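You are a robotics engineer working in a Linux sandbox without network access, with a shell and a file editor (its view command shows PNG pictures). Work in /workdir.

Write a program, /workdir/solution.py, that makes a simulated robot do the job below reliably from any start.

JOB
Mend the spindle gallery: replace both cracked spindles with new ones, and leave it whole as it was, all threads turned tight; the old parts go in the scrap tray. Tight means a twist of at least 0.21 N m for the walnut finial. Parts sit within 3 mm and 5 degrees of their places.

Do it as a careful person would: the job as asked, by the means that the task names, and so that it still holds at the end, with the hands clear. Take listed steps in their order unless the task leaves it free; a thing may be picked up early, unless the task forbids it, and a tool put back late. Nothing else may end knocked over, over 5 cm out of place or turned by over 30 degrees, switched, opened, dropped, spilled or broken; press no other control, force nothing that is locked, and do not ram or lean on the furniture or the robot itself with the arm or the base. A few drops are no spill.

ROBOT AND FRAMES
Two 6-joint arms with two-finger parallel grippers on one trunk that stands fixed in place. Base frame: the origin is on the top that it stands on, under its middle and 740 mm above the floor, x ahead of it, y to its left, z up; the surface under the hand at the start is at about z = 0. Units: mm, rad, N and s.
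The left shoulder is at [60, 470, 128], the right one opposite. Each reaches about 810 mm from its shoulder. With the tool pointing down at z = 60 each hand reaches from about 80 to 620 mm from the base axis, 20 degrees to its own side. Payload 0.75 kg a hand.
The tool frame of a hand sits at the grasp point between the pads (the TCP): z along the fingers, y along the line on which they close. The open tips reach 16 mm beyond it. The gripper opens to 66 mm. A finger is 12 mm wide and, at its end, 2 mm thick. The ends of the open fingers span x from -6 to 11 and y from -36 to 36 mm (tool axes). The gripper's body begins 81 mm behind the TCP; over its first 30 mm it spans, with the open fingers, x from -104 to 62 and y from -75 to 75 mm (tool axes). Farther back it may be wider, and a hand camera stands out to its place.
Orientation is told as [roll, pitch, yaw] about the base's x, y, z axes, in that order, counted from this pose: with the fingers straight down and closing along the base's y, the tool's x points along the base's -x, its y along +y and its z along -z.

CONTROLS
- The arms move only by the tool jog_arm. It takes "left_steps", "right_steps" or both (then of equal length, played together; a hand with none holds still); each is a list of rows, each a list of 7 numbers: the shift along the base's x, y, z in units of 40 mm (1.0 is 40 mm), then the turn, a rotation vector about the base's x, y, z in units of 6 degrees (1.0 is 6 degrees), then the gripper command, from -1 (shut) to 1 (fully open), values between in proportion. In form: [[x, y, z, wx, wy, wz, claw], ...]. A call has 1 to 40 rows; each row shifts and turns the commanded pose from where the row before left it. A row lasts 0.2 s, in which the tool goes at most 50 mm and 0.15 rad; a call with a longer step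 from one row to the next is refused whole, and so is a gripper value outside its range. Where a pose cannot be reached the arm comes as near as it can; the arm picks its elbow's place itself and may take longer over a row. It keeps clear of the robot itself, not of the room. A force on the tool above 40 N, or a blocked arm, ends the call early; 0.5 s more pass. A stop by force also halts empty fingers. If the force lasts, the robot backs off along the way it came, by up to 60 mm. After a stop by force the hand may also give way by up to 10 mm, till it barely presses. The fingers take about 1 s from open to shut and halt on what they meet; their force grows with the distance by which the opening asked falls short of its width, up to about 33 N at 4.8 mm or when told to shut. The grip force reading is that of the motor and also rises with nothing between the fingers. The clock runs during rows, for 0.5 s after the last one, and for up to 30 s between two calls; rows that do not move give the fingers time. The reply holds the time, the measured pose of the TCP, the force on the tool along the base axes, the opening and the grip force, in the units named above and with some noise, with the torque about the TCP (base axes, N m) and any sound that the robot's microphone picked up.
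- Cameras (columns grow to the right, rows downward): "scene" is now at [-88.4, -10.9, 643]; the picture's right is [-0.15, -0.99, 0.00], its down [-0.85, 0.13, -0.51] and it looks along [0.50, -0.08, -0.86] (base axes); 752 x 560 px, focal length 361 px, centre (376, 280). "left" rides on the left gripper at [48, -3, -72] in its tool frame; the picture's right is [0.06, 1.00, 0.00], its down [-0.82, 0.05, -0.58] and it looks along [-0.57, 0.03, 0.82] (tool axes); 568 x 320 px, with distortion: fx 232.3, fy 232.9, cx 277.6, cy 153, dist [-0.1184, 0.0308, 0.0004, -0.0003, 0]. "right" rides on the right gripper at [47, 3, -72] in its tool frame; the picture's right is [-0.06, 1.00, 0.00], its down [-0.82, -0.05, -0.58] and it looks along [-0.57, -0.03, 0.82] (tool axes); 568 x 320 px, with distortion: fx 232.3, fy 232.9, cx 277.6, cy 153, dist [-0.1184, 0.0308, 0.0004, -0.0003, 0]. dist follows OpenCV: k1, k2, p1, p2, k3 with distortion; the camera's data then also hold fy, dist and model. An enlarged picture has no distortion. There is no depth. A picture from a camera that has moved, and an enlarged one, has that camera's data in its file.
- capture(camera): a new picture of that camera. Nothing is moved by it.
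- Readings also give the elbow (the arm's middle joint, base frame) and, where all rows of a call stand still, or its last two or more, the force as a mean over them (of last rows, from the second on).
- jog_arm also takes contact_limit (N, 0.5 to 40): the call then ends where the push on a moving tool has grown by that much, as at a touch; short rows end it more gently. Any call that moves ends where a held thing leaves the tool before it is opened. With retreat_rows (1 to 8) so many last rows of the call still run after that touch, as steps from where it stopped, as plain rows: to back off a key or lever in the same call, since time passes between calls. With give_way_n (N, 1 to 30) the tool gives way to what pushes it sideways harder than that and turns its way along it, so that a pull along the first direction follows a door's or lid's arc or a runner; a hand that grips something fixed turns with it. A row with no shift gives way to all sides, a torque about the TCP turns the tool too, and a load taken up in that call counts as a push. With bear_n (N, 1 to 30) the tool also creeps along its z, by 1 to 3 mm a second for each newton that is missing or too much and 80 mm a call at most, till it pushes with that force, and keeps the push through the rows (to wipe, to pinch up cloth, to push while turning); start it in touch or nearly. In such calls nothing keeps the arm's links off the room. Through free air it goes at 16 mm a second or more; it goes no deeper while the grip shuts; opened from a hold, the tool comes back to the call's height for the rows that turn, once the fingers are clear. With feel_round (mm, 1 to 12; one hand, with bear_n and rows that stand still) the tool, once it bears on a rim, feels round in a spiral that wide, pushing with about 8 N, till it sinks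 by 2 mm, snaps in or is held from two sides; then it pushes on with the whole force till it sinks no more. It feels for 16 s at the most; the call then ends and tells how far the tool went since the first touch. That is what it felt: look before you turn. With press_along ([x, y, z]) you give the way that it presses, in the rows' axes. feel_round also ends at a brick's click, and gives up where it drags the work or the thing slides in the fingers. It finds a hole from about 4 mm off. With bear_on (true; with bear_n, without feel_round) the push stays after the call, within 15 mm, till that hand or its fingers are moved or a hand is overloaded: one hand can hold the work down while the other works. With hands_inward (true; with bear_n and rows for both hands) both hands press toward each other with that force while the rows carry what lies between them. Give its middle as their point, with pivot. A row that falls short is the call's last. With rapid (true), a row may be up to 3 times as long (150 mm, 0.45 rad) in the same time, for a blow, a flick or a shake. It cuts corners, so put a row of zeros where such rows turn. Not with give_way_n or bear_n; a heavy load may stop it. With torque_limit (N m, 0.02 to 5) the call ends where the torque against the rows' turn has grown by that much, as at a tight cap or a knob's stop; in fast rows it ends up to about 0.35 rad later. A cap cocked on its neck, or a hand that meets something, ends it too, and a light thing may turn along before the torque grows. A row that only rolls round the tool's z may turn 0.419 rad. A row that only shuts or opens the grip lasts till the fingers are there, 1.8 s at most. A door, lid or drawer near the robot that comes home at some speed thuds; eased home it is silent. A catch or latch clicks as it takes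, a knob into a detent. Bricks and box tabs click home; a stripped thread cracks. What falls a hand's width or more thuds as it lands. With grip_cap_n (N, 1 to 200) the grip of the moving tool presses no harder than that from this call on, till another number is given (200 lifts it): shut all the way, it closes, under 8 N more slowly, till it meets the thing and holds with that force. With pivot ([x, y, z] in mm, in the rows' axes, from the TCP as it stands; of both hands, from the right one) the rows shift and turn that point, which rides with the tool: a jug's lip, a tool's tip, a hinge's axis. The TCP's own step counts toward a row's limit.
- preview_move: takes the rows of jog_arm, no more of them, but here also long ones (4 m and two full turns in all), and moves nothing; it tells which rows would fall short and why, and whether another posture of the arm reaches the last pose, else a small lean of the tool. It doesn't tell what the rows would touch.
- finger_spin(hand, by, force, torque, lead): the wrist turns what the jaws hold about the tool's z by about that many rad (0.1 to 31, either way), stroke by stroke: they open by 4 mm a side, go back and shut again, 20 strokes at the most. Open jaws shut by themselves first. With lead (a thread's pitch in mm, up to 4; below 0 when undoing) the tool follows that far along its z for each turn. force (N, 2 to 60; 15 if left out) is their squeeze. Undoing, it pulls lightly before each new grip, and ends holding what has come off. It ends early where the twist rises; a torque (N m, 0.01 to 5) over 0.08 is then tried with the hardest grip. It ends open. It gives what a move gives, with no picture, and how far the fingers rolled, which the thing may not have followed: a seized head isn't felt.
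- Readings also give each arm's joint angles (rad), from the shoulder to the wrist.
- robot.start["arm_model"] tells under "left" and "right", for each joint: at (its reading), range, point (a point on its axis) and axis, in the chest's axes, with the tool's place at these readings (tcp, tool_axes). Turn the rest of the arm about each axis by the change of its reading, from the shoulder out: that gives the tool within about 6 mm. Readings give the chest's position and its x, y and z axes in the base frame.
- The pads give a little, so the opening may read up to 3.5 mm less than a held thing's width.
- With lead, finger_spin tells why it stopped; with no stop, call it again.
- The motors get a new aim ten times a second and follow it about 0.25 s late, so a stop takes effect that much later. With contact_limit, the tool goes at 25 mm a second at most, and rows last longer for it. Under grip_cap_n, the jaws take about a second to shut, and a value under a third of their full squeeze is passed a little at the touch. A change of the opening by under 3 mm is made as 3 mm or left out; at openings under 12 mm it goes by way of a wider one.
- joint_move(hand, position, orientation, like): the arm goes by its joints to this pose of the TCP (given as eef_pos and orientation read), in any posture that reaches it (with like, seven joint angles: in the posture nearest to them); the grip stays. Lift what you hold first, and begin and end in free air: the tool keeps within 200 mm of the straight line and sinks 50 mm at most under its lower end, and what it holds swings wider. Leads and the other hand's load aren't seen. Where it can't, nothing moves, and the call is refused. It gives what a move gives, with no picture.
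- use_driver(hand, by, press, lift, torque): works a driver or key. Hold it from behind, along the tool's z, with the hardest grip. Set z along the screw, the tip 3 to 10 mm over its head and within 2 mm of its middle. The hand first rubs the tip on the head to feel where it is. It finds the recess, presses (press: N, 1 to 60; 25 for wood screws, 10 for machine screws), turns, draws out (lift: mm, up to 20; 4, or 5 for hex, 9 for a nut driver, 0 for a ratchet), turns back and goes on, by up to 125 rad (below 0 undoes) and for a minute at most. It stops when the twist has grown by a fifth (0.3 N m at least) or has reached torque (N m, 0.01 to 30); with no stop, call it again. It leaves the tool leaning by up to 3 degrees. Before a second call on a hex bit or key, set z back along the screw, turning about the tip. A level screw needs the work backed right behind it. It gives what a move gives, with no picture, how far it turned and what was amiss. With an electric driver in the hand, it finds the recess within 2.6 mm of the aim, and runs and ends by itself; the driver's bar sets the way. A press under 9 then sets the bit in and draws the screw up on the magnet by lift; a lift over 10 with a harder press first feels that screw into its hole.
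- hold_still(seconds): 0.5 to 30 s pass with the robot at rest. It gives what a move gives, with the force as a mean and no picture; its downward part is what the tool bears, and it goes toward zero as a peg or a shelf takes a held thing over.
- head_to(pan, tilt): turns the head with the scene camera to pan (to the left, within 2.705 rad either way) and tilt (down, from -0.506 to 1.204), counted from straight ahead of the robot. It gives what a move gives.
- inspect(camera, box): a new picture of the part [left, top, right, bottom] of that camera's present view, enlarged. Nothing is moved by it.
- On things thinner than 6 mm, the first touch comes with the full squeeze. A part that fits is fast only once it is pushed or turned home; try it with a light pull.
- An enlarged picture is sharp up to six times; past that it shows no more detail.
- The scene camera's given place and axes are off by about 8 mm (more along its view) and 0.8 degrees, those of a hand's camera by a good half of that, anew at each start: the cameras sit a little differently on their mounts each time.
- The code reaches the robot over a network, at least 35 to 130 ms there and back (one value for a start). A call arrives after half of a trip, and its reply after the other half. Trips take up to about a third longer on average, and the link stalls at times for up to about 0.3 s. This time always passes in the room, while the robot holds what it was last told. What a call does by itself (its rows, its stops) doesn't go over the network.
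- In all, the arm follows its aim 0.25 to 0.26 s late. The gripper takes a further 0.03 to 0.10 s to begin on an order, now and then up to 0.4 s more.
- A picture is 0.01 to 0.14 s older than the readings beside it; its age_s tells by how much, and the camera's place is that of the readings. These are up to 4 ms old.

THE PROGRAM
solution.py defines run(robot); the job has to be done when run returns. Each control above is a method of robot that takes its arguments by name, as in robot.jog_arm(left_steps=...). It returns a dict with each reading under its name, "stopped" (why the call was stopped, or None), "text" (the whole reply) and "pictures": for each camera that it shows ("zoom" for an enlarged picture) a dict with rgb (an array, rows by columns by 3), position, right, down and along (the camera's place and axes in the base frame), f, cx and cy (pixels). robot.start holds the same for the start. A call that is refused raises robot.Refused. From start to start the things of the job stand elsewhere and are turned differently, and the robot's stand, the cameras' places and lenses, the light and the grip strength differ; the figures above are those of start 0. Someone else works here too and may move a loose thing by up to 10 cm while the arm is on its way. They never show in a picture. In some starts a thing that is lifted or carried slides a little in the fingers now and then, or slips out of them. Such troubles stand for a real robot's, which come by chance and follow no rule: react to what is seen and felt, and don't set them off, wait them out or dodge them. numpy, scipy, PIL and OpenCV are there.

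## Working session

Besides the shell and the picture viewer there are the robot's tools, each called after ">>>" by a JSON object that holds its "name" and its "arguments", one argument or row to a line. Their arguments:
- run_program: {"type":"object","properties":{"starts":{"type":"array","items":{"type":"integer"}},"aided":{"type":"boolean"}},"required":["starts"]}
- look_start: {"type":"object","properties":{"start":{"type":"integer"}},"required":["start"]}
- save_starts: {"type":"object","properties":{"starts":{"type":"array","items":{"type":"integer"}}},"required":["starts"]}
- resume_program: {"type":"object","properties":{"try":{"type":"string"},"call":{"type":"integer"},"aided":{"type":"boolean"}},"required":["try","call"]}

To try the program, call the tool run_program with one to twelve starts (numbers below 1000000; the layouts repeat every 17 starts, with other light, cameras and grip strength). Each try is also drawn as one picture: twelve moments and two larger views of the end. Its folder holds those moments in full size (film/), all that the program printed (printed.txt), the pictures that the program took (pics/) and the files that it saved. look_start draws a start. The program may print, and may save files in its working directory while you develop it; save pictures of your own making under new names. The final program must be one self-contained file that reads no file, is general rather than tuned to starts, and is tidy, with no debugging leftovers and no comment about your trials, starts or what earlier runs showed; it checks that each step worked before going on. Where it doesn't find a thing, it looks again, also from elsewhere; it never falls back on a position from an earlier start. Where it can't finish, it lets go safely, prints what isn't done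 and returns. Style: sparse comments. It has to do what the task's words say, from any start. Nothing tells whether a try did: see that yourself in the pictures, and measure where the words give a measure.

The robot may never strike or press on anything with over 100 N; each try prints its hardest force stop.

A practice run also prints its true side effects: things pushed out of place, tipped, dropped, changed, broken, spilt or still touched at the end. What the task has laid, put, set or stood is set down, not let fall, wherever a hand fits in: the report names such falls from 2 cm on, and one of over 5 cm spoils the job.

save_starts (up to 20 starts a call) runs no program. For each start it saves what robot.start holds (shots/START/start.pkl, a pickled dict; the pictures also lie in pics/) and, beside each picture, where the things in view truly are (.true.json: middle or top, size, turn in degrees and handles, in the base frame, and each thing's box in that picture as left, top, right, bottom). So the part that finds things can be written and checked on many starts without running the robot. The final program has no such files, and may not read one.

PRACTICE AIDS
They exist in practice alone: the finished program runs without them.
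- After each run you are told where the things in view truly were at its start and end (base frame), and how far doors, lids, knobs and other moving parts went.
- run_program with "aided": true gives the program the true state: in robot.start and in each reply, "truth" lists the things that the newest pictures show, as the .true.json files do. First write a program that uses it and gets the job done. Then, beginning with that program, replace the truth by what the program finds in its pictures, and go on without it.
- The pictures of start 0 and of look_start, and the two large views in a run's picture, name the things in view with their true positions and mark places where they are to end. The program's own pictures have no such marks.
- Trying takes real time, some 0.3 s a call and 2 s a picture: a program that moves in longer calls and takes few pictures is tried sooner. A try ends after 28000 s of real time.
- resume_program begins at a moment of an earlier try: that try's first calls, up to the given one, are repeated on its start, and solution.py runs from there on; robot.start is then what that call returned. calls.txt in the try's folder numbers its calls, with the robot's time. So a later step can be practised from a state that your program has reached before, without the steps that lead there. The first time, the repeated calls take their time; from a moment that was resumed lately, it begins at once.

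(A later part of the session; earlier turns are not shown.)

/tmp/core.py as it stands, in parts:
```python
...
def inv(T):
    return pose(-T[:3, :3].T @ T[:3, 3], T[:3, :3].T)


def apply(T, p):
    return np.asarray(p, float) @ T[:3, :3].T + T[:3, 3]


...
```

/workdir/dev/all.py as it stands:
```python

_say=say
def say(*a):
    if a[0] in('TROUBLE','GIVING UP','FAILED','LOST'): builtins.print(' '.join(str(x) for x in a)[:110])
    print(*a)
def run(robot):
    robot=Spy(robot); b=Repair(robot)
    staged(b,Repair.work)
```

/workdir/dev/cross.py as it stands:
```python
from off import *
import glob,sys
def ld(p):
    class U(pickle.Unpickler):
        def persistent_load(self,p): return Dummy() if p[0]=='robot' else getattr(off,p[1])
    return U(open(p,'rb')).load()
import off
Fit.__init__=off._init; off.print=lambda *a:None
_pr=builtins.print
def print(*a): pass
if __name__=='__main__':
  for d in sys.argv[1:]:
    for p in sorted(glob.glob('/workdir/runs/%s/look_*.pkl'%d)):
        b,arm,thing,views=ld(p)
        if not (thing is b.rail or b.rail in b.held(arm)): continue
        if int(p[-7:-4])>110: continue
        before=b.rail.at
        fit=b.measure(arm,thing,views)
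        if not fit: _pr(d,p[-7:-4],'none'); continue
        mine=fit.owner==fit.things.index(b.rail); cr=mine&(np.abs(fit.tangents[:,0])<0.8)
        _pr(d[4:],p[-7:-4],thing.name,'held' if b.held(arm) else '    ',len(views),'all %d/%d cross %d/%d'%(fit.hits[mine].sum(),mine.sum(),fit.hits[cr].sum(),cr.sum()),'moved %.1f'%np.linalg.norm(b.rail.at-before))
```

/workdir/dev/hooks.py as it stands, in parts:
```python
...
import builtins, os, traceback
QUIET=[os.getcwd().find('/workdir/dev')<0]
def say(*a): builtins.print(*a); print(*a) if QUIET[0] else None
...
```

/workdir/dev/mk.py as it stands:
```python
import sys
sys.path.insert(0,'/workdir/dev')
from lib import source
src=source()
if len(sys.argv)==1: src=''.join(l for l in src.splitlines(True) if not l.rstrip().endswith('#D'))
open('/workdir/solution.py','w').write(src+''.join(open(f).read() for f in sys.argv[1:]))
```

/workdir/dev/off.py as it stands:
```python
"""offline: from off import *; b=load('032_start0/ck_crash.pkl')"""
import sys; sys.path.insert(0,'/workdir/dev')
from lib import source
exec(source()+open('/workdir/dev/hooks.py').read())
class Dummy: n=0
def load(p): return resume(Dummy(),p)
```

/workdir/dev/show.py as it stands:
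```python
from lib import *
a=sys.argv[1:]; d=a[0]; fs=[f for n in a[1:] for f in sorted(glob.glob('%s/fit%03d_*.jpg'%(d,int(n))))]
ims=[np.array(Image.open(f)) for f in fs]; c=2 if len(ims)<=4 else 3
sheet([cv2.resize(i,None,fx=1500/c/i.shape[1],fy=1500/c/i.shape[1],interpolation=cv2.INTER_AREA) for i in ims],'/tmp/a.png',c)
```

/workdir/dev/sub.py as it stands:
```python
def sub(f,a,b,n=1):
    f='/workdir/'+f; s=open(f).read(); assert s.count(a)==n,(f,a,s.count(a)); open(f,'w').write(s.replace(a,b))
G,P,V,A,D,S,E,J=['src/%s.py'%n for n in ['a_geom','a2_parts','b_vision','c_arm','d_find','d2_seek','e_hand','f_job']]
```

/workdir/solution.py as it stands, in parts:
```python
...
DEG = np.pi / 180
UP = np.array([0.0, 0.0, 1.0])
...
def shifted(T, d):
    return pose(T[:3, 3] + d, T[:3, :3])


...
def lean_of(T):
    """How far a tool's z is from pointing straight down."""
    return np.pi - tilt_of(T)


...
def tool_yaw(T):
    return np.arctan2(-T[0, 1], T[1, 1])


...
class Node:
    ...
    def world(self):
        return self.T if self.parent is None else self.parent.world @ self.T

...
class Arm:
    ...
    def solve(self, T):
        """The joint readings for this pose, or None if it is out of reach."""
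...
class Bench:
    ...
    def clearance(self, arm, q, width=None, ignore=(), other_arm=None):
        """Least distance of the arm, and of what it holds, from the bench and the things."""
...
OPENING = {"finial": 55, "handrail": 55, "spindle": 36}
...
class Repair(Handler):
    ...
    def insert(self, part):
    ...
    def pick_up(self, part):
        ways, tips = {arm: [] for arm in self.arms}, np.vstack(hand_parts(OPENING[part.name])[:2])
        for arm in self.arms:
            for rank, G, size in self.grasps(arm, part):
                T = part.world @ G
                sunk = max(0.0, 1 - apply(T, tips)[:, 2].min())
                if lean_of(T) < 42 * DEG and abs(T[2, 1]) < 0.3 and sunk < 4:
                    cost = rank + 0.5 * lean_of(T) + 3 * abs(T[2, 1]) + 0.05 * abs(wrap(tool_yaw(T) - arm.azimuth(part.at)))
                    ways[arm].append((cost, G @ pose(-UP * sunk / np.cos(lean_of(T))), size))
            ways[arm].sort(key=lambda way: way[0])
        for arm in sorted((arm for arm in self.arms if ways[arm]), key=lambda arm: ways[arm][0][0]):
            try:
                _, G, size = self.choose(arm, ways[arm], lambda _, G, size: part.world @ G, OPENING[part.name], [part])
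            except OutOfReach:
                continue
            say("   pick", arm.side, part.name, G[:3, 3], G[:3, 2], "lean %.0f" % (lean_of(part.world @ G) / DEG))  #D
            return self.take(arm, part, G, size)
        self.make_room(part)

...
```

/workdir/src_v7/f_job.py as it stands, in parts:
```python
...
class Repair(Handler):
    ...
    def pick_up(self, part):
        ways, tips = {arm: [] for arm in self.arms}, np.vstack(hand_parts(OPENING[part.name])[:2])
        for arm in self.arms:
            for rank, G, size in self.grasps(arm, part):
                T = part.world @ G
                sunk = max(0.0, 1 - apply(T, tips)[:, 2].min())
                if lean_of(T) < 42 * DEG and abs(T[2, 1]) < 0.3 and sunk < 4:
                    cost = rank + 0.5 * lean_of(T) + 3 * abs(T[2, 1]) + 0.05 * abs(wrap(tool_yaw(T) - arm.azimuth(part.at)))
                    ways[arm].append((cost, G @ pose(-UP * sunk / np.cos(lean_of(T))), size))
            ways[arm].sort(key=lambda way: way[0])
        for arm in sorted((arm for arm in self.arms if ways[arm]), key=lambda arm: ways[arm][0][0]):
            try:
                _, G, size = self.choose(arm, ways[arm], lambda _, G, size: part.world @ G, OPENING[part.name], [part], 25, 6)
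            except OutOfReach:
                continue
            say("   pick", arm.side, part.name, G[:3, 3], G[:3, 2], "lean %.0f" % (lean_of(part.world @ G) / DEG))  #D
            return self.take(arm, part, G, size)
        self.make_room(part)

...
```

```bash
cd /workdir && cat > /tmp/e.py <<'EOF'
import sys; sys.path.insert(0,'/workdir/dev')
from sub import *
sub(J,"lambda _, G, size: part.world @ G, OPENING[part.name], [part])","lambda _, G, size: part.world @ G, OPENING[part.name], [part], 25, 6)")
EOF
python3 /tmp/e.py; python3 dev/mk.py dev/hooks.py dev/all.py && python3 -m py_compile solution.py && cd dev && cat > /tmp/t.py <<'EOF'
import sys; sys.path.insert(0,'/workdir/dev')
from cross import *
from cross import _pr
import off
off.say=lambda *a:None
def take(self,arm,part,G,size):
    T=part.world@G; q=arm.solve(T)
    _pr(arm.side,'yaw %.0f lean %.0f'%(tool_yaw(T)/DEG,lean_of(T)/DEG),'room %.1f'%min(self.clearance(arm,arm.solve(shifted(T,UP*h)),55,[part]) for h in (0,10,20,30,41)))
Repair.take=take
for f in sorted(glob.glob('/workdir/runs/06[34]_start*/ck_*pick_up.pkl')+glob.glob('/workdir/runs/058_start*/ck_*pick_up.pkl')):
    b=load(f.split('runs/')[1]); _pr(f.split('runs/')[1],end=' '); t=time.time()
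    b.pick_up(b.strays[0] if b.strays else b.finial)
EOF
python3 /tmp/t.py
```

```text
058_start3005/ck_307_pick_up.pkl left yaw 15 lean 0 room 16.5
058_start3012/ck_326_pick_up.pkl left yaw -15 lean 0 room 16.5
058_start3017/ck_361_pick_up.pkl left yaw -15 lean 0 room 16.5
058_start3018/ck_407_pick_up.pkl right yaw 45 lean 0 room 15.7
058_start3019/ck_325_pick_up.pkl right yaw 15 lean 0 room 8.1
058_start3020/ck_309_pick_up.pkl right yaw 60 lean 0 room 16.5
058_start3021/ck_333_pick_up.pkl left yaw -45 lean 0 room 16.5
058_start3022/ck_302_pick_up.pkl left yaw 15 lean 0 room 16.5
058_start3023/ck_326_pick_up.pkl left yaw -45 lean 0 room 15.7
058_start3024/ck_400_pick_up.pkl left yaw -60 lean 0 room 16.5
058_start3025/ck_343_pick_up.pkl left yaw -45 lean 0 room 16.5
058_start3026/ck_383_pick_up.pkl right yaw 75 lean 0 room 16.5
063_start3027/ck_346_pick_up.pkl right yaw 60 lean 0 room 9.9
063_start3028/ck_339_pick_up.pkl right yaw 15 lean 0 room 16.5
063_start3029/ck_307_pick_up.pkl left yaw -40 lean 0 room 7.5
063_start3029/ck_372_pick_up.pkl left yaw -30 lean 0 room 16.5
063_start3030/ck_323_pick_up.pkl left yaw -15 lean 0 room 16.5
063_start3031/ck_322_pick_up.pkl left yaw -15 lean 0 room 8.2
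063_start3032/ck_298_pick_up.pkl right yaw 98 lean 0 room 13.2
063_start3032/ck_335_pick_up.pkl right yaw 120 lean 0 room 16.5
063_start3033/ck_357_pick_up.pkl left yaw -30 lean 0 room 16.5
063_start3034/ck_386_pick_up.pkl left yaw -75 lean 0 room 16.5
063_start3035/ck_377_pick_up.pkl right yaw 15 lean 0 room 16.5
063_start3036/ck_327_pick_up.pkl right yaw 15 lean 0 room 16.5
063_start3037/ck_403_pick_up.pkl right yaw 60 lean 0 room 16.5
063_start3038/ck_346_pick_up.pkl left yaw -45 lean 0 room 13.6
064_start4001/ck_371_pick_up.pkl right yaw 105 lean 0 room 14.9
064_start4002/ck_342_pick_up.pkl left yaw -74 lean 0 room 16.5
064_start4003/ck_337_pick_up.pkl left yaw -15 lean 0 room 16.5
064_start4004/ck_360_pick_up.pkl right yaw 120 lean 0 room 16.5
064_start4005/ck_340_pick_up.pkl right yaw 15 lean 0 room 14.2
064_start4006/ck_316_pick_up.pkl right yaw 60 lean 0 room 16.5
064_start4007/ck_330_pick_up.pkl left yaw -135 lean 0 room 16.5
064_start4007/ck_345_pick_up.pkl left yaw -135 lean 0 room 16.5
064_start4008/ck_308_pick_up.pkl left yaw -15 lean 0 room 16.5
064_start4008/ck_322_pick_up.pkl left yaw -15 lean 0 room 15.4
064_start4009/ck_351_pick_up.pkl left yaw -45 lean 0 room 16.5
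064_start4010/ck_383_pick_up.pkl left yaw -30 lean 0 room 16.5
064_start4011/ck_390_pick_up.pkl left yaw -45 lean 0 room 16.5
064_start4012/ck_312_pick_up.pkl right yaw 75 lean 0 room 16.5
```

>>> {"name": "run_program", "arguments": {
  "starts": [4013,4014,4015,4016,4017,4018,4019,4020,4021,4022,4023,4024]
}}

```text
start 4013: the program ran to its end; ended at 1045 s after 493 calls; force stops 0; side effects: none; picture: runs/065_start4013/film.png
truly, at the start (base frame, mm): oak rail base middle [323.0, -38.0, 77.0], turned -128.0 degrees; oak spindle middle [401.0, 62.0, 78.0], turned -128.0 degrees; oak spindle middle [280.0, 292.0, 70.0], turned -99.0 degrees; oak spindle middle [349.0, -5.0, 78.0], turned -128.0 degrees; oak spindle middle [272.0, 243.0, 70.0], turned -99.0 degrees; oak spindle middle [271.0, -104.0, 78.0], turned -128.0 degrees; oak spindle middle [245.0, -137.0, 78.0], turned -128.0 degrees; oak handrail middle [323.0, -38.0, 135.0], turned -128.0 degrees; walnut finial middle [323.0, -38.0, 161.0], turned -128.0 degrees; cracked spindle middle [375.0, 29.0, 78.0], turned -128.0 degrees; cracked spindle middle [297.0, -71.0, 78.0], turned -128.0 degrees; scrap tray top [300.0, -309.0, 4.0], turned -120.0 degrees; spindle holder middle [344.0, 256.0, 11.0], turned -99.0 degrees; scrap tray middle [300.0, -309.0, 15.0], turned -120.0 degrees; leaflet middle [621.0, -6.0, 133.0], turned -88.0 degrees
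truly, at the end (base frame, mm): oak rail base middle [312.0, -42.0, 77.0], turned -132.0 degrees; oak spindle middle [397.0, 51.0, 78.0], turned -132.0 degrees; oak spindle middle [369.0, 20.0, 78.0], turned -147.0 degrees; oak spindle middle [341.0, -11.0, 78.0], turned -132.0 degrees; oak spindle middle [284.0, -73.0, 78.0], turned -163.0 degrees; oak spindle middle [256.0, -105.0, 78.0], turned -132.0 degrees; oak spindle middle [228.0, -136.0, 78.0], turned -132.0 degrees; oak handrail middle [312.0, -42.0, 135.0], turned -132.0 degrees; walnut finial middle [312.0, -42.0, 161.0], turned 130.0 degrees; cracked spindle middle [306.0, -299.0, 13.0], turned 60.0 degrees; cracked spindle middle [291.0, -324.0, 13.0], turned 60.0 degrees; scrap tray top [300.0, -309.0, 4.0], turned -120.0 degrees; walnut brace middle [333.0, 575.0, 18.0], turned -90.0 degrees; walnut brace middle [295.0, 575.0, 18.0], turned -90.0 degrees; scrap tray middle [300.0, -309.0, 15.0], turned -120.0 degrees; walnut brace middle [371.0, 575.0, 18.0], turned -90.0 degrees

start 4014: the program ran to its end; ended at 1134 s after 532 calls; force stops 0; side effects: none; picture: runs/065_start4014/film.png
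truly, at the start (base frame, mm): oak rail base middle [260.0, 6.0, 77.0], turned -104.0 degrees; oak spindle middle [291.0, 128.0, 78.0], turned -104.0 degrees; oak spindle middle [188.0, 293.0, 70.0], turned -64.0 degrees; oak spindle middle [270.0, 46.0, 78.0], turned -104.0 degrees; oak spindle middle [209.0, 248.0, 70.0], turned -64.0 degrees; oak spindle middle [240.0, -76.0, 78.0], turned -104.0 degrees; oak spindle middle [230.0, -117.0, 78.0], turned -104.0 degrees; oak handrail middle [260.0, 6.0, 135.0], turned -104.0 degrees; walnut finial middle [260.0, 6.0, 161.0], turned -104.0 degrees; cracked spindle middle [280.0, 87.0, 78.0], turned -104.0 degrees; cracked spindle middle [250.0, -35.0, 78.0], turned -104.0 degrees; scrap tray top [202.0, -301.0, 4.0], turned -97.0 degrees; spindle holder middle [261.0, 300.0, 11.0], turned -64.0 degrees; leaflet middle [538.0, -33.0, 133.0], turned -81.0 degrees; scrap tray middle [202.0, -301.0, 15.0], turned -97.0 degrees
truly, at the end (base frame, mm): oak rail base middle [258.0, -2.0, 77.0], turned -105.0 degrees; oak spindle middle [291.0, 119.0, 78.0], turned -105.0 degrees; oak spindle middle [280.0, 79.0, 78.0], turned -73.0 degrees; oak spindle middle [269.0, 38.0, 78.0], turned -105.0 degrees; oak spindle middle [247.0, -43.0, 78.0], turned -82.0 degrees; oak spindle middle [236.0, -83.0, 78.0], turned -105.0 degrees; oak spindle middle [225.0, -124.0, 78.0], turned -105.0 degrees; oak handrail middle [258.0, -2.0, 135.0], turned -105.0 degrees; walnut finial middle [258.0, -2.0, 161.0], turned 15.0 degrees; cracked spindle middle [199.0, -323.0, 13.0], turned 83.0 degrees; cracked spindle middle [202.0, -283.0, 13.0], turned 83.0 degrees; scrap tray top [201.0, -303.0, 4.0], turned -97.0 degrees; walnut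 brace middle [333.0, 575.0, 18.0], turned -90.0 degrees; walnut brace middle [295.0, 575.0, 18.0], turned -90.0 degrees; spindle holder middle [261.0, 300.0, 11.0], turned -64.0 degrees; walnut brace middle [371.0, 575.0, 18.0], turned -90.0 degrees
TROUBLE 310 take_rail Trouble('the left hand has lost its load')
LOST handrail [435.64 388.48  21.26] [432.84 389.95  40.6 ]

start 4015: the program ran to its end; ended at 972 s after 467 calls; force stops 0; side effects: none; picture: runs/065_start4015/film.png
truly, at the start (base frame, mm): oak rail base middle [284.0, 63.0, 77.0], turned -62.0 degrees; oak spindle middle [226.0, 174.0, 78.0], turned -62.0 degrees; oak spindle middle [134.0, 346.0, 70.0], turned -82.0 degrees; oak spindle middle [265.0, 100.0, 78.0], turned -62.0 degrees; oak spindle middle [140.0, 296.0, 70.0], turned -82.0 degrees; oak spindle middle [323.0, -12.0, 78.0], turned -62.0 degrees; oak spindle middle [343.0, -49.0, 78.0], turned -62.0 degrees; oak handrail middle [284.0, 63.0, 135.0], turned -62.0 degrees; walnut finial middle [284.0, 63.0, 161.0], turned -62.0 degrees; cracked spindle middle [245.0, 137.0, 78.0], turned -62.0 degrees; cracked spindle middle [304.0, 26.0, 78.0], turned -62.0 degrees; scrap tray top [228.0, -263.0, 4.0], turned -112.0 degrees; spindle holder middle [206.0, 330.0, 11.0], turned -82.0 degrees; scrap tray middle [228.0, -263.0, 15.0], turned -112.0 degrees; leaflet middle [525.0, -5.0, 133.0], turned -88.0 degrees
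truly, at the end (base frame, mm): oak rail base middle [278.0, 69.0, 77.0], turned -62.0 degrees; oak spindle middle [220.0, 180.0, 78.0], turned -62.0 degrees; oak spindle middle [298.0, 31.0, 78.0], turned -16.0 degrees; oak spindle middle [259.0, 106.0, 78.0], turned -62.0 degrees; oak spindle middle [240.0, 143.0, 78.0], turned -78.0 degrees; oak spindle middle [317.0, -6.0, 78.0], turned -62.0 degrees; oak spindle middle [337.0, -43.0, 78.0], turned -62.0 degrees; oak handrail middle [278.0, 68.0, 135.0], turned -62.0 degrees; walnut finial middle [278.0, 69.0, 161.0], turned -17.0 degrees; cracked spindle middle [223.0, -279.0, 13.0], turned 68.0 degrees; cracked spindle middle [239.0, -239.0, 13.0], turned -112.0 degrees; scrap tray top [228.0, -263.0, 4.0], turned -112.0 degrees; spindle holder middle [206.0, 330.0, 11.0], turned -82.0 degrees; walnut brace middle [271.0, 625.0, 18.0], turned -90.0 degrees; scrap tray middle [228.0, -263.0, 15.0], turned -112.0 degrees; walnut brace middle [233.0, 625.0, 18.0], turned -90.0 degrees

start 4016: the program ran to its end; ended at 996 s after 441 calls; force stops 0; side effects: none; picture: runs/065_start4016/film.png
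truly, at the start (base frame, mm): oak rail base middle [196.0, 45.0, 77.0], turned -78.0 degrees; oak spindle middle [170.0, 168.0, 78.0], turned -78.0 degrees; oak spindle middle [141.0, 349.0, 70.0], turned -82.0 degrees; oak spindle middle [187.0, 86.0, 78.0], turned -78.0 degrees; oak spindle middle [147.0, 299.0, 70.0], turned -82.0 degrees; oak spindle middle [214.0, -37.0, 78.0], turned -78.0 degrees; oak spindle middle [223.0, -78.0, 78.0], turned -78.0 degrees; oak handrail middle [196.0, 45.0, 135.0], turned -78.0 degrees; walnut finial middle [196.0, 45.0, 161.0], turned -78.0 degrees; cracked spindle middle [178.0, 127.0, 78.0], turned -78.0 degrees; cracked spindle middle [205.0, 4.0, 78.0], turned -78.0 degrees; scrap tray top [157.0, -280.0, 4.0], turned -128.0 degrees; spindle holder middle [212.0, 333.0, 11.0], turned -82.0 degrees; leaflet middle [451.0, 20.0, 133.0], turned -86.0 degrees; scrap tray middle [157.0, -280.0, 15.0], turned -128.0 degrees; walnut brace middle [321.0, 575.0, 18.0], turned -90.0 degrees
truly, at the end (base frame, mm): oak rail base middle [194.0, 54.0, 77.0], turned -81.0 degrees; oak spindle middle [174.0, 179.0, 78.0], turned -81.0 degrees; oak spindle middle [201.0, 13.0, 78.0], turned 5.0 degrees; oak spindle middle [188.0, 96.0, 78.0], turned -81.0 degrees; oak spindle middle [181.0, 137.0, 78.0], turned -86.0 degrees; oak spindle middle [208.0, -29.0, 78.0], turned -81.0 degrees; oak spindle middle [214.0, -70.0, 78.0], turned -81.0 degrees; oak handrail middle [194.0, 54.0, 135.0], turned -81.0 degrees; walnut finial middle [194.0, 54.0, 161.0], turned -79.0 degrees; cracked spindle middle [172.0, -257.0, 13.0], turned -127.0 degrees; cracked spindle middle [148.0, -290.0, 13.0], turned -129.0 degrees; scrap tray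 top [157.0, -280.0, 4.0], turned -128.0 degrees; walnut brace middle [321.0, 575.0, 18.0], turned -90.0 degrees; walnut brace middle [283.0, 575.0, 18.0], turned -90.0 degrees; spindle holder middle [212.0, 333.0, 11.0], turned -82.0 degrees; walnut brace middle [245.0, 575.0, 18.0], turned -90.0 degrees

start 4017: the program ran to its end; ended at 991 s after 462 calls; force stops 0; side effects: none; picture: runs/065_start4017/film.png
truly, at the start (base frame, mm): oak rail base middle [353.0, 62.0, 77.0], turned -54.0 degrees; oak spindle middle [278.0, 164.0, 78.0], turned -54.0 degrees; oak spindle middle [276.0, 348.0, 70.0], turned -94.0 degrees; oak spindle middle [328.0, 96.0, 78.0], turned -54.0 degrees; oak spindle middle [273.0, 298.0, 70.0], turned -94.0 degrees; oak spindle middle [403.0, -5.0, 78.0], turned -54.0 degrees; oak spindle middle [428.0, -39.0, 78.0], turned -54.0 degrees; oak handrail middle [353.0, 62.0, 135.0], turned -54.0 degrees; walnut finial middle [353.0, 62.0, 161.0], turned -54.0 degrees; cracked spindle middle [303.0, 130.0, 78.0], turned -54.0 degrees; cracked spindle middle [378.0, 28.0, 78.0], turned -54.0 degrees; scrap tray top [218.0, -298.0, 4.0], turned -106.0 degrees; spindle holder middle [343.0, 318.0, 11.0], turned -94.0 degrees; scrap tray middle [218.0, -298.0, 15.0], turned -106.0 degrees; leaflet middle [614.0, 58.0, 133.0], turned -89.0 degrees
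truly, at the end (base frame, mm): oak rail base middle [348.0, 74.0, 77.0], turned -54.0 degrees; oak spindle middle [273.0, 176.0, 78.0], turned -54.0 degrees; oak spindle middle [373.0, 40.0, 78.0], turned 84.0 degrees; oak spindle middle [323.0, 108.0, 78.0], turned -54.0 degrees; oak spindle middle [298.0, 142.0, 78.0], turned -161.0 degrees; oak spindle middle [398.0, 6.0, 78.0], turned -54.0 degrees; oak spindle middle [423.0, -27.0, 78.0], turned -54.0 degrees; oak handrail middle [348.0, 74.0, 135.0], turned -54.0 degrees; walnut finial middle [348.0, 74.0, 161.0], turned -47.0 degrees; cracked spindle middle [212.0, -315.0, 13.0], turned -106.0 degrees; cracked spindle middle [222.0, -281.0, 13.0], turned -106.0 degrees; scrap tray top [218.0, -298.0, 4.0], turned -106.0 degrees; spindle holder middle [343.0, 318.0, 11.0], turned -94.0 degrees; walnut brace middle [333.0, 575.0, 18.0], turned -90.0 degrees; walnut brace middle [295.0, 575.0, 18.0], turned -90.0 degrees; walnut brace middle [371.0, 575.0, 18.0], turned -90.0 degrees

start 4018: the program ran to its end; ended at 1143 s after 534 calls; force stops 0; side effects: none; picture: runs/065_start4018/film.png
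truly, at the start (base frame, mm): oak rail base middle [241.0, -19.0, 77.0], turned -57.0 degrees; oak spindle middle [172.0, 87.0, 78.0], turned -57.0 degrees; oak spindle middle [164.0, 265.0, 70.0], turned -67.0 degrees; oak spindle middle [218.0, 16.0, 78.0], turned -57.0 degrees; oak spindle middle [184.0, 219.0, 70.0], turned -67.0 degrees; oak spindle middle [287.0, -89.0, 78.0], turned -57.0 degrees; oak spindle middle [311.0, -124.0, 78.0], turned -57.0 degrees; oak handrail middle [241.0, -19.0, 135.0], turned -57.0 degrees; walnut finial middle [241.0, -19.0, 161.0], turned -57.0 degrees; cracked spindle middle [195.0, 51.0, 78.0], turned -57.0 degrees; cracked spindle middle [264.0, -54.0, 78.0], turned -57.0 degrees; scrap tray top [215.0, -306.0, 4.0], turned -79.0 degrees; spindle holder middle [237.0, 270.0, 11.0], turned -67.0 degrees; leaflet middle [575.0, 121.0, 133.0], turned -102.0 degrees; scrap tray middle [215.0, -306.0, 15.0], turned -79.0 degrees
truly, at the end (base frame, mm): oak rail base middle [239.0, -23.0, 77.0], turned -56.0 degrees; oak spindle middle [168.0, 81.0, 78.0], turned -56.0 degrees; oak spindle middle [262.0, -58.0, 78.0], turned -68.0 degrees; oak spindle middle [215.0, 12.0, 78.0], turned -56.0 degrees; oak spindle middle [192.0, 47.0, 78.0], turned 10.0 degrees; oak spindle middle [286.0, -92.0, 78.0], turned -55.0 degrees; oak spindle middle [310.0, -127.0, 78.0], turned -56.0 degrees; oak handrail middle [239.0, -23.0, 135.0], turned -56.0 degrees; walnut finial middle [239.0, -23.0, 161.0], turned -16.0 degrees; cracked spindle middle [218.0, -323.0, 13.0], turned -78.0 degrees; cracked spindle middle [211.0, -288.0, 13.0], turned -79.0 degrees; scrap tray top [215.0, -306.0, 4.0], turned -79.0 degrees; walnut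 brace middle [333.0, 575.0, 18.0], turned -90.0 degrees; walnut brace middle [295.0, 575.0, 18.0], turned -90.0 degrees; walnut brace middle [371.0, 575.0, 18.0], turned -90.0 degrees; walnut brace middle [257.0, 575.0, 18.0], turned -90.0 degrees
TROUBLE 258 insert Trouble('the spindle does not go all the way down')

start 4019: the program ran to its end; ended at 1024 s after 480 calls; force stops 0; side effects: none; picture: runs/065_start4019/film.png
truly, at the start (base frame, mm): oak rail base middle [375.0, 41.0, 77.0], turned -120.0 degrees; oak spindle middle [437.0, 151.0, 78.0], turned -120.0 degrees; oak spindle middle [197.0, 309.0, 70.0], turned -54.0 degrees; oak spindle middle [396.0, 78.0, 78.0], turned -120.0 degrees; oak spindle middle [227.0, 269.0, 70.0], turned -54.0 degrees; oak spindle middle [333.0, -32.0, 78.0], turned -120.0 degrees; oak spindle middle [313.0, -68.0, 78.0], turned -120.0 degrees; oak handrail middle [375.0, 41.0, 135.0], turned -120.0 degrees; walnut finial middle [375.0, 41.0, 161.0], turned -120.0 degrees; cracked spindle middle [416.0, 114.0, 78.0], turned -120.0 degrees; cracked spindle middle [354.0, 5.0, 78.0], turned -120.0 degrees; scrap tray top [291.0, -245.0, 4.0], turned 53.0 degrees; spindle holder middle [268.0, 330.0, 11.0], turned -54.0 degrees; scrap tray middle [291.0, -245.0, 15.0], turned 53.0 degrees; leaflet middle [617.0, 8.0, 133.0], turned -87.0 degrees
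truly, at the end (base frame, mm): oak rail base middle [383.0, 51.0, 77.0], turned -121.0 degrees; oak spindle middle [447.0, 159.0, 78.0], turned -120.0 degrees; oak spindle middle [362.0, 15.0, 78.0], turned -88.0 degrees; oak spindle middle [404.0, 87.0, 78.0], turned -121.0 degrees; oak spindle middle [426.0, 123.0, 78.0], turned -88.0 degrees; oak spindle middle [340.0, -21.0, 78.0], turned -121.0 degrees; oak spindle middle [319.0, -57.0, 78.0], turned -121.0 degrees; oak handrail middle [383.0, 51.0, 135.0], turned -121.0 degrees; walnut finial middle [383.0, 51.0, 161.0], turned 132.0 degrees; cracked spindle middle [282.0, -257.0, 13.0], turned 53.0 degrees; cracked spindle middle [310.0, -221.0, 13.0], turned 53.0 degrees; scrap tray top [291.0, -245.0, 4.0], turned 53.0 degrees; spindle holder middle [267.0, 330.0, 11.0], turned -54.0 degrees; walnut brace middle [333.0, 575.0, 18.0], turned -90.0 degrees; walnut brace middle [295.0, 575.0, 18.0], turned -90.0 degrees; walnut brace middle [371.0, 575.0, 18.0], turned -90.0 degrees

start 4020: the program ran to its end; ended at 1047 s after 492 calls; force stops 0; side effects: none; picture: runs/065_start4020/film.png
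truly, at the start (base frame, mm): oak rail base middle [305.0, 18.0, 77.0], turned -107.0 degrees; oak spindle middle [343.0, 138.0, 78.0], turned -107.0 degrees; oak spindle middle [337.0, 360.0, 70.0], turned -122.0 degrees; oak spindle middle [318.0, 58.0, 78.0], turned -107.0 degrees; oak spindle middle [311.0, 318.0, 70.0], turned -122.0 degrees; oak spindle middle [280.0, -62.0, 78.0], turned -107.0 degrees; oak spindle middle [268.0, -102.0, 78.0], turned -107.0 degrees; oak handrail middle [305.0, 18.0, 135.0], turned -107.0 degrees; walnut finial middle [305.0, 18.0, 161.0], turned -107.0 degrees; cracked spindle middle [330.0, 98.0, 78.0], turned -107.0 degrees; cracked spindle middle [293.0, -22.0, 78.0], turned -107.0 degrees; scrap tray top [317.0, -309.0, 4.0], turned -116.0 degrees; spindle holder middle [383.0, 303.0, 11.0], turned -122.0 degrees; scrap tray middle [317.0, -309.0, 15.0], turned -116.0 degrees; leaflet middle [626.0, -55.0, 133.0], turned -89.0 degrees
truly, at the end (base frame, mm): oak rail base middle [283.0, 30.0, 77.0], turned -114.0 degrees; oak spindle middle [334.0, 144.0, 78.0], turned -114.0 degrees; oak spindle middle [266.0, -9.0, 78.0], turned -178.0 degrees; oak spindle middle [300.0, 68.0, 78.0], turned -114.0 degrees; oak spindle middle [317.0, 106.0, 78.0], turned -162.0 degrees; oak spindle middle [248.0, -47.0, 78.0], turned -114.0 degrees; oak spindle middle [231.0, -85.0, 78.0], turned -114.0 degrees; oak handrail middle [283.0, 29.0, 135.0], turned -114.0 degrees; walnut finial middle [283.0, 30.0, 161.0], turned 43.0 degrees; cracked spindle middle [325.0, -295.0, 13.0], turned 64.0 degrees; cracked spindle middle [310.0, -325.0, 13.0], turned 64.0 degrees; scrap tray top [317.0, -309.0, 4.0], turned -116.0 degrees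; walnut brace middle [333.0, 575.0, 18.0], turned -90.0 degrees; walnut brace middle [295.0, 575.0, 18.0], turned -90.0 degrees; scrap tray middle [317.0, -309.0, 15.0], turned -116.0 degrees; walnut brace middle [371.0, 575.0, 18.0], turned -90.0 degrees
TROUBLE 305 take_rail Trouble('the handrail is not where it was')

start 4021: the program ran to its end; ended at 1087 s after 526 calls; force stops 0; side effects: none; picture: runs/065_start4021/film.png
truly, at the start (base frame, mm): oak rail base middle [322.0, -37.0, 77.0], turned -50.0 degrees; oak spindle middle [241.0, 59.0, 78.0], turned -50.0 degrees; oak spindle middle [242.0, 259.0, 70.0], turned -107.0 degrees; oak spindle middle [295.0, -5.0, 78.0], turned -50.0 degrees; oak spindle middle [227.0, 212.0, 70.0], turned -107.0 degrees; oak spindle middle [376.0, -102.0, 78.0], turned -50.0 degrees; oak spindle middle [402.0, -134.0, 78.0], turned -50.0 degrees; oak handrail middle [322.0, -37.0, 135.0], turned -50.0 degrees; walnut finial middle [322.0, -37.0, 161.0], turned -50.0 degrees; cracked spindle middle [268.0, 27.0, 78.0], turned -50.0 degrees; cracked spindle middle [349.0, -70.0, 78.0], turned -50.0 degrees; scrap tray top [219.0, -316.0, 4.0], turned -123.0 degrees; spindle holder middle [300.0, 216.0, 11.0], turned -107.0 degrees; scrap tray middle [219.0, -316.0, 15.0], turned -123.0 degrees; leaflet middle [612.0, -27.0, 133.0], turned -95.0 degrees
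truly, at the end (base frame, mm): oak rail base middle [310.0, -52.0, 77.0], turned -53.0 degrees; oak spindle middle [233.0, 48.0, 78.0], turned -52.0 degrees; oak spindle middle [335.0, -85.0, 78.0], turned -86.0 degrees; oak spindle middle [284.0, -19.0, 78.0], turned -52.0 degrees; oak spindle middle [259.0, 15.0, 78.0], turned -120.0 degrees; oak spindle middle [361.0, -119.0, 78.0], turned -53.0 degrees; oak spindle middle [386.0, -152.0, 78.0], turned -52.0 degrees; oak handrail middle [310.0, -52.0, 135.0], turned -53.0 degrees; walnut finial middle [310.0, -52.0, 161.0], turned 69.0 degrees; cracked spindle middle [227.0, -305.0, 13.0], turned -123.0 degrees; cracked spindle middle [208.0, -334.0, 13.0], turned 58.0 degrees; scrap tray top [219.0, -316.0, 4.0], turned -123.0 degrees; walnut brace middle [333.0, 475.0, 18.0], turned -90.0 degrees; walnut brace middle [295.0, 475.0, 18.0], turned -90.0 degrees; walnut brace middle [371.0, 475.0, 18.0], turned -90.0 degrees; walnut brace middle [257.0, 475.0, 18.0], turned -90.0 degrees

start 4022: the program ran to its end; ended at 976 s after 459 calls; force stops 0; side effects: none; picture: runs/065_start4022/film.png
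truly, at the start (base frame, mm): oak rail base middle [278.0, -22.0, 77.0], turned -111.0 degrees; oak spindle middle [322.0, 96.0, 78.0], turned -111.0 degrees; oak spindle middle [130.0, 240.0, 70.0], turned -76.0 degrees; oak spindle middle [293.0, 18.0, 78.0], turned -111.0 degrees; oak spindle middle [142.0, 191.0, 70.0], turned -76.0 degrees; oak spindle middle [249.0, -100.0, 78.0], turned -111.0 degrees; oak spindle middle [234.0, -140.0, 78.0], turned -111.0 degrees; oak handrail middle [278.0, -22.0, 135.0], turned -111.0 degrees; walnut finial middle [278.0, -22.0, 161.0], turned -111.0 degrees; cracked spindle middle [308.0, 57.0, 78.0], turned -111.0 degrees; cracked spindle middle [264.0, -61.0, 78.0], turned -111.0 degrees; scrap tray top [194.0, -283.0, 4.0], turned -106.0 degrees; leaflet middle [502.0, 106.0, 133.0], turned -93.0 degrees; spindle holder middle [203.0, 233.0, 11.0], turned -76.0 degrees; scrap tray middle [194.0, -283.0, 15.0], turned -106.0 degrees
truly, at the end (base frame, mm): oak rail base middle [263.0, -30.0, 77.0], turned -113.0 degrees; oak spindle middle [313.0, 86.0, 78.0], turned -114.0 degrees; oak spindle middle [296.0, 47.0, 78.0], turned -77.0 degrees; oak spindle middle [280.0, 9.0, 78.0], turned -114.0 degrees; oak spindle middle [246.0, -68.0, 78.0], turned -99.0 degrees; oak spindle middle [229.0, -107.0, 78.0], turned -114.0 degrees; oak spindle middle [212.0, -145.0, 78.0], turned -114.0 degrees; oak handrail middle [263.0, -30.0, 135.0], turned -114.0 degrees; walnut finial middle [263.0, -30.0, 161.0], turned 170.0 degrees; cracked spindle middle [198.0, -270.0, 13.0], turned 74.0 degrees; cracked spindle middle [190.0, -299.0, 13.0], turned 74.0 degrees; scrap tray top [194.0, -283.0, 4.0], turned -106.0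 degrees; walnut brace middle [295.0, 575.0, 18.0], turned -90.0 degrees; walnut brace middle [333.0, 575.0, 18.0], turned -90.0 degrees; walnut brace middle [257.0, 575.0, 18.0], turned -90.0 degrees; walnut brace middle [371.0, 575.0, 18.0], turned -90.0 degrees

start 4023: the program ran to its end; ended at 958 s after 441 calls; force stops 0; side effects: none; picture: runs/065_start4023/film.png
truly, at the start (base frame, mm): oak rail base middle [193.0, -35.0, 77.0], turned -110.0 degrees; oak spindle middle [237.0, 83.0, 78.0], turned -110.0 degrees; oak spindle middle [215.0, 290.0, 70.0], turned -54.0 degrees; oak spindle middle [208.0, 4.0, 78.0], turned -110.0 degrees; oak spindle middle [244.0, 249.0, 70.0], turned -54.0 degrees; oak spindle middle [164.0, -114.0, 78.0], turned -110.0 degrees; oak spindle middle [149.0, -153.0, 78.0], turned -110.0 degrees; oak handrail middle [193.0, -35.0, 135.0], turned -110.0 degrees; walnut finial middle [193.0, -35.0, 161.0], turned -110.0 degrees; cracked spindle middle [222.0, 44.0, 78.0], turned -110.0 degrees; cracked spindle middle [178.0, -74.0, 78.0], turned -110.0 degrees; scrap tray top [283.0, -315.0, 4.0], turned -57.0 degrees; leaflet middle [550.0, 91.0, 133.0], turned -99.0 degrees; scrap tray middle [283.0, -315.0, 15.0], turned -57.0 degrees; spindle holder middle [285.0, 310.0, 11.0], turned -54.0 degrees
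truly, at the end (base frame, mm): oak rail base middle [183.0, -64.0, 77.0], turned -120.0 degrees; oak spindle middle [246.0, 45.0, 78.0], turned -120.0 degrees; oak spindle middle [225.0, 9.0, 78.0], turned -84.0 degrees; oak spindle middle [204.0, -28.0, 78.0], turned -120.0 degrees; oak spindle middle [162.0, -101.0, 78.0], turned -161.0 degrees; oak spindle middle [142.0, -137.0, 78.0], turned -120.0 degrees; oak spindle middle [121.0, -174.0, 78.0], turned -120.0 degrees; oak handrail middle [184.0, -64.0, 135.0], turned -120.0 degrees; walnut finial middle [183.0, -64.0, 161.0], turned -129.0 degrees; cracked spindle middle [303.0, -343.0, 13.0], turned 123.0 degrees; cracked spindle middle [275.0, -304.0, 13.0], turned -56.0 degrees; scrap tray top [283.0, -315.0, 4.0], turned -57.0 degrees; walnut brace middle [321.0, 575.0, 18.0], turned -90.0 degrees; spindle holder middle [285.0, 310.0, 11.0], turned -54.0 degrees; scrap tray middle [283.0, -315.0, 15.0], turned -57.0 degrees; walnut brace middle [283.0, 575.0, 18.0], turned -90.0 degrees
TROUBLE 206 take_spare Trouble('the spindle is not where it was')
TROUBLE 214 take_spare Trouble('the spindle is not where it was')

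start 4024: the program ran to its end; ended at 995 s after 454 calls; force stops 0; side effects: none; picture: runs/065_start4024/film.png
truly, at the start (base frame, mm): oak rail base middle [352.0, 71.0, 77.0], turned -135.0 degrees; oak spindle middle [441.0, 160.0, 78.0], turned -135.0 degrees; oak spindle middle [186.0, 379.0, 70.0], turned -123.0 degrees; oak spindle middle [381.0, 101.0, 78.0], turned -135.0 degrees; oak spindle middle [159.0, 337.0, 70.0], turned -123.0 degrees; oak spindle middle [292.0, 12.0, 78.0], turned -135.0 degrees; oak spindle middle [263.0, -18.0, 78.0], turned -135.0 degrees; oak handrail middle [352.0, 71.0, 135.0], turned -135.0 degrees; walnut finial middle [352.0, 71.0, 161.0], turned -135.0 degrees; cracked spindle middle [411.0, 130.0, 78.0], turned -135.0 degrees; cracked spindle middle [322.0, 41.0, 78.0], turned -135.0 degrees; scrap tray top [155.0, -196.0, 4.0], turned -59.0 degrees; spindle holder middle [230.0, 320.0, 11.0], turned -123.0 degrees; walnut brace middle [295.0, 575.0, 18.0], turned -90.0 degrees; walnut brace middle [333.0, 575.0, 18.0], turned -90.0 degrees; walnut brace middle [257.0, 575.0, 18.0], turned -90.0 degrees
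truly, at the end (base frame, mm): oak rail base middle [331.0, 92.0, 77.0], turned -142.0 degrees; oak spindle middle [430.0, 170.0, 78.0], turned -142.0 degrees; oak spindle middle [298.0, 66.0, 78.0], turned -136.0 degrees; oak spindle middle [364.0, 118.0, 78.0], turned -141.0 degrees; oak spindle middle [397.0, 144.0, 78.0], turned -166.0 degrees; oak spindle middle [265.0, 40.0, 78.0], turned -141.0 degrees; oak spindle middle [232.0, 14.0, 78.0], turned -141.0 degrees; oak handrail middle [331.0, 92.0, 135.0], turned -142.0 degrees; walnut finial middle [331.0, 92.0, 161.0], turned 18.0 degrees; cracked spindle middle [167.0, -214.0, 13.0], turned 122.0 degrees; cracked spindle middle [131.0, -160.0, 13.0], turned 122.0 degrees; scrap tray top [155.0, -196.0, 4.0], turned -59.0 degrees; walnut brace middle [333.0, 575.0, 18.0], turned -90.0 degrees; walnut brace middle [295.0, 575.0, 18.0], turned -90.0 degrees; walnut brace middle [371.0, 575.0, 18.0], turned -90.0 degrees; walnut brace middle [257.0, 575.0, 18.0], turned -90.0 degrees
```

```bash
cd /workdir && f(){ awk -v a="$2" -v b="$3" '$0~a{f=1} f{print} f&&$0~b{exit}' runs/065_start$1/log.txt | grep -v "^  File\|^    [a-z~^]\|^Traceback\|^CHECKPOINT\|^<run" | cut -c1-220; }; echo 4023; f 4023 "STEP take_spare" "STEP insert"; echo; echo 4018; grep -n "STEP" runs/065_start4018/log.txt | tr '\n' ' '; awk '/STEP insert/{n++} n==2{print} /STEP take_rail/&&n>=2{exit}' runs/065_start4018/log.txt | grep -v "^  File\|^    [a-z~^]\|^Traceback\|^CHECKPOINT\|^<run" | cut -c1-220
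```

```text
4023
STEP take_spare 202
  fit 61 ['left '] holder 0/0.00 spindle 0/0.00 z 0.0
  fit 62 ['left '] holder 0/0.00 spindle 0/0.00 z 0.0
  fit 63 ['left '] holder 0/0.00 spindle 0/0.00 z 0.0
Trouble: the spindle is not where it was
TROUBLE 206 take_spare Trouble('the spindle is not where it was')

STEP take_stock 206
  fit 64 ['scene'] gallery 154/0.89 spindle 246/0.95 z 0.1
  fit 65 ['scene'] holder 97/1.00 spindle 114/0.94 z 0.0
  fit 66 ['scene'] scrap t 93/1.00 spindle 118/0.98 z 0.4
  fit 67 ['scene'] leaflet 240/1.00 z 0.1
  fit 68 ['scenez'] handrai 338/1.00 z 0.5
  fit 69 ['scenez'] finial 89/0.99 z 0.4
STEP take_spare 211
  fit 70 ['left '] holder 0/0.00 spindle 0/0.00 z 0.0
  fit 71 ['left '] holder 0/0.00 spindle 0/0.00 z 0.0
  fit 72 ['left '] holder 0/0.00 spindle 0/0.00 z 0.0
Trouble: the spindle is not where it was
TROUBLE 214 take_spare Trouble('the spindle is not where it was')

STEP take_stock 214
  fit 73 ['scene'] gallery 155/0.90 spindle 246/0.95 z 0.0
  fit 74 ['scene'] holder 96/0.99 spindle 113/0.94 z 0.0
  fit 75 ['scene'] scrap t 92/0.99 spindle 119/0.99 z 0.2
  fit 76 ['scene'] leaflet 240/1.00 z 0.1
  fit 77 ['scenez'] handrai 338/1.00 z 0.1
  fit 78 ['scenez'] finial 89/0.99 z 0.0
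STEP take_spare 219
  fit 79 ['left '] holder 38/1.00 spindle 2/1.00 z 0.4
   agree 0 spin 2/1.00
  fit 80 ['left '] holder 90/1.00 spindle 62/0.91 z 0.8
   agree 0 spin 62/0.91
  fit 81 ['left '] holder 102/0.99 spindle 166/0.97 z 0.8
   agree 0 spin 115/0.97
   miss [ 0.43 -0.44 -0.74] [ 0.43 -0.44 -0.74]
STEP insert 228

4018
3:STEP take_stock 0 17:STEP survey 5 25:STEP unscrew 10 88:STEP set_finial_aside 95 96:STEP take_rail 112 105:STEP put_aside 124 113:STEP find_cracked 140 117:STEP pull 142 126:STEP pass_on 155 138:STEP scrap 170 147:STEP pull 179 156:STEP pass_on 194 168:STEP scrap 208 177:STEP take_spare 218 186:STEP insert 228 219:STEP take_stock 258 229:STEP pass_on 266 241:STEP pass_on 280 253:STEP insert 294 267:STEP take_spare 317 276:STEP insert 326 294:STEP take_rail 372 304:STEP seat_rail 383 324:STEP pick_up 417 335:STEP start_thread 428 350:STEP screw_down 438 411:STEP check_result 531 STEP insert 294
  fit 84 ['left '] gallery 120/0.90 spindle 234/0.90 z 1.4
   agree 0 gall 120/0.90 spin 110/0.95
  fit 85 ['left ', 'left z', 'scenez'] gallery 500/0.79 spindle 979/0.75 z 3.2
   agree 0 gall 500/0.79 spin 288/0.57
  fit 86 ['left ', 'left z', 'scenez'] gallery 462/0.84 spindle 751/0.71 z 1.0
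   agree 0 gall 462/0.84 spin 257/0.55
  fit 87 ['left ', 'left z', 'scenez'] gallery 414/0.83 spindle 762/0.79 z 2.9
   agree 0 gall 414/0.83 spin 338/0.75
   lower spindle 10.0 0 [-0.35 -0.14 11.72] [0.02 0.29 3.83] tilt 0.1
  fit 88 ['left ', 'left z', 'scenez'] gallery 394/0.82 spindle 746/0.79 z 1.4
   agree 0 gall 394/0.82 spin 332/0.75
   home spindle [ 0.15 -0.12 -0.01] 0.6728143906310159
STEP take_spare 317
  fit 89 ['left '] holder 98/1.00 spindle 62/0.78 z 1.4
   agree 0 spin 62/0.78
  fit 90 ['left '] holder 115/1.00 spindle 93/0.81 z 0.7
   agree 0 spin 93/0.81
  fit 91 ['left '] holder 146/1.00 spindle 123/0.87 z 0.6
   agree 0 spin 123/0.87
   miss [-0.55  0.43 -1.34] [-0.55  0.43 -1.34]
```

```bash
cd /workdir && awk '/STEP take_rail/{n++} n==2{print} /STEP seat_rail/{exit}' runs/065_start4014/log.txt | grep -v "^  File\|^    [a-z~^]\|^Traceback\|^CHECKPOINT\|^<run" | cut -c1-220 | head -70
```

```text
STEP take_rail 297
  fit 91 ['left '] handrai 107/0.96 z 0.4
   agree 0 hand 107/0.96
  fit 92 ['left '] handrai 157/0.96 z 1.1
   agree 0 hand 157/0.96
  fit 93 ['left '] handrai 239/1.00 z 1.1
   agree 0 hand 239/1.00
   miss [-0.67 -0.71  0.67] [-0.3   0.18 -0.73]
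 #310 jog_arm {} [432.  383.9  41.3] F[-1.8  0.8 -0.2] M[-0.05  0.    0.  ] w0.0 g25 t685 | stopped in row 7 (left hand): the held thing left the tool; the commanded pose is now the measured one | []
Trouble: the left hand has lost its load
TROUBLE 310 take_rail Trouble('the left hand has lost its load')
           ~~~~~~~~~^^^^^^^^^^^^^^^^^^^^^

STEP take_stock 310
LOST handrail [435.64 388.48  21.26] [432.84 389.95  40.6 ]
  fit 94 ['scene'] gallery 144/0.95 spindle 387/0.97 z 0.0
  fit 95 ['scene'] holder 152/0.99 z 0.1
  fit 96 ['scene'] scrap t 103/0.93 spindle 137/0.96 z 0.3
  fit 97 ['scene'] leaflet 226/0.83 z 0.2
  fit 98 ['scenez'] handrai 340/0.99 z 2.5
  fit 99 ['scenez'] handrai 340/0.99 z 0.3
     guess handrail [439.28 391.95  -0.  ] 340 0.99 343
  fit 100 ['scenez'] handrai 340/0.99 z 0.9
  fit 101 ['scenez'] handrai 340/0.99 z 0.1
     guess handrail [439.39 392.05  -0.14] 340 0.99 343
  fit 102 ['scenez'] handrai 340/0.99 z 0.5
  fit 103 ['scenez'] handrai 340/0.99 z 0.0
     guess handrail [439.45 392.09  -0.21] 340 0.99 342
  fit 104 ['scenez'] handrai 218/0.62 z 2.2
  fit 105 ['scenez'] handrai 219/0.63 z 0.2
     guess handrail [434.07 390.5   22.28] 219 0.63 349
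   located handrail [435.64 388.48  21.26] [439.28 391.95  -0.  ] -29 -30
  fit 106 ['left z', 'scenez'] handrai 581/0.99 z 1.1
  fit 107 ['left z', 'scenez'] handrai 581/0.99 z 1.2
     guess handrail [439.28 391.95  -0.  ] 581 0.99 586
  fit 108 ['left z', 'scenez'] handrai 307/0.51 z 2.2
  fit 109 ['left z', 'scenez'] handrai 581/0.76 z 1.1
  fit 110 ['left z', 'scenez'] handrai 581/0.76 z 1.2
     guess handrail [439.28 391.95  -0.  ] 581 0.76 586
  fit 111 ['left z', 'scenez'] handrai 355/0.45 z 2.4
  fit 112 ['scenez'] finial 65/1.00 z 0.7
STEP pick_up 324
   pick left handrail [ 2.5  0.  20. ] [ 0.  0. -1.] lean 1
  fit 113 ['left '] handrai 109/0.96 z 0.8
   agree 0 hand 109/0.96
  fit 114 ['left '] handrai 159/0.96 z 0.6
   agree 0 hand 159/0.96
  fit 115 ['left '] handrai 232/0.97 z 1.0
   agree 0 hand 232/0.97
   miss [ 0.51 -0.14  0.94] [0.15 0.06 0.39]
   held handrail 0.1 [ 2.84  0.32 19.7 ]
STEP seat_rail 334
```

```bash
cd /workdir && python3 dev/show.py runs/065_start4023 61 70 79 80 81; awk '/STEP insert/{n++} n==1{print} /STEP take_stock/&&n>=1{exit}' runs/065_start4018/log.txt | grep -v "^  File\|^    [a-z~^]\|^Traceback\|^CHECKPOINT\|^<run" | cut -c1-220; cd dev; cat > /tmp/t.py <<'EOF'
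import sys; sys.path.insert(0,'/workdir/dev')
from cross import *
from cross import _pr
for n in (61,70,79,80,81):
    b,arm,thing,views=ld('/workdir/runs/065_start4023/look_%03d.pkl'%n)
    _pr(n,'hand',arm.hand.at,'yaw %.0f lean %.0f'%(tool_yaw(arm.hand.T)/DEG,lean_of(arm.hand.T)/DEG),arm.hand.T[:3,2],'thing',thing.at,'in hand',apply(inv(arm.hand.T),apply(thing.world,UP*104)))
EOF
python3 /tmp/t.py
```

```text
STEP insert 228
  fit 62 ['left '] gallery 27/0.93 spindle 159/0.85 z 0.6
   agree 0 gall 27/0.93 spin 93/0.87
  fit 63 ['left ', 'left z', 'scenez'] gallery 485/0.85 spindle 807/0.77 z 2.1
   agree 0 gall 485/0.85 spin 219/0.64
  fit 64 ['left ', 'left z', 'scenez'] gallery 479/0.87 spindle 657/0.72 z 0.7
   agree 0 gall 479/0.87 spin 183/0.56
  fit 65 ['left ', 'left z', 'scenez'] gallery 484/0.88 spindle 711/0.79 z 1.7
   agree 0 gall 484/0.88 spin 253/0.80
   lower spindle 10.0 0 [-0.53 -0.07 12.83] [-0.78 -3.14  7.87] tilt 0.4
  fit 66 ['left ', 'left z', 'scenez'] gallery 479/0.85 spindle 731/0.81 z 2.1
   agree 0 gall 479/0.85 spin 246/0.78
   home spindle [ 2.59 -2.37  8.87] 1.185020768432266
  fit 67 ['left ', 'left z', 'scenez'] gallery 463/0.83 spindle 689/0.76 z 2.4
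   agree 0 gall 463/0.83 spin 217/0.71
   home spindle [ 3.36 -2.55  7.69] 1.739725792248929
  fit 68 ['left ', 'left z', 'scenez'] gallery 460/0.86 spindle 678/0.79 z 1.7
   agree 0 gall 460/0.86 spin 223/0.77
   home spindle [ 3.53 -2.93  7.29] 1.327431225132402
Trouble: the spindle does not go all the way down
TROUBLE 258 insert Trouble('the spindle does not go all the way down')

STEP take_stock 258
61 hand [241.96 248.06 219.05] yaw -51 lean 30 [ 0.32 -0.39 -0.86] thing [240.65 248.97  12.  ] in hand [53.29 -0.48 88.21]
70 hand [240.71 246.98 217.77] yaw -81 lean 30 [ 0.08 -0.49 -0.87] thing [240.52 249.08  12.  ] in hand [52.78  0.24 87.04]
79 hand [241.91 249.09 216.73] yaw -20 lean 30 [ 0.47 -0.18 -0.87] thing [240.53 249.08  12.  ] in hand [51.41  0.09 86.64]
80 hand [242.03 248.22 159.56] yaw -21 lean 30 [ 0.47 -0.18 -0.87] thing [240.42 249.1   12.  ] in hand [23.37  0.38 36.81]
81 hand [243.1  248.13 116.88] yaw -21 lean 30 [ 0.47 -0.18 -0.87] thing [240.8  249.01  12.  ] in hand [ 2.57  0.01 -0.47]
```

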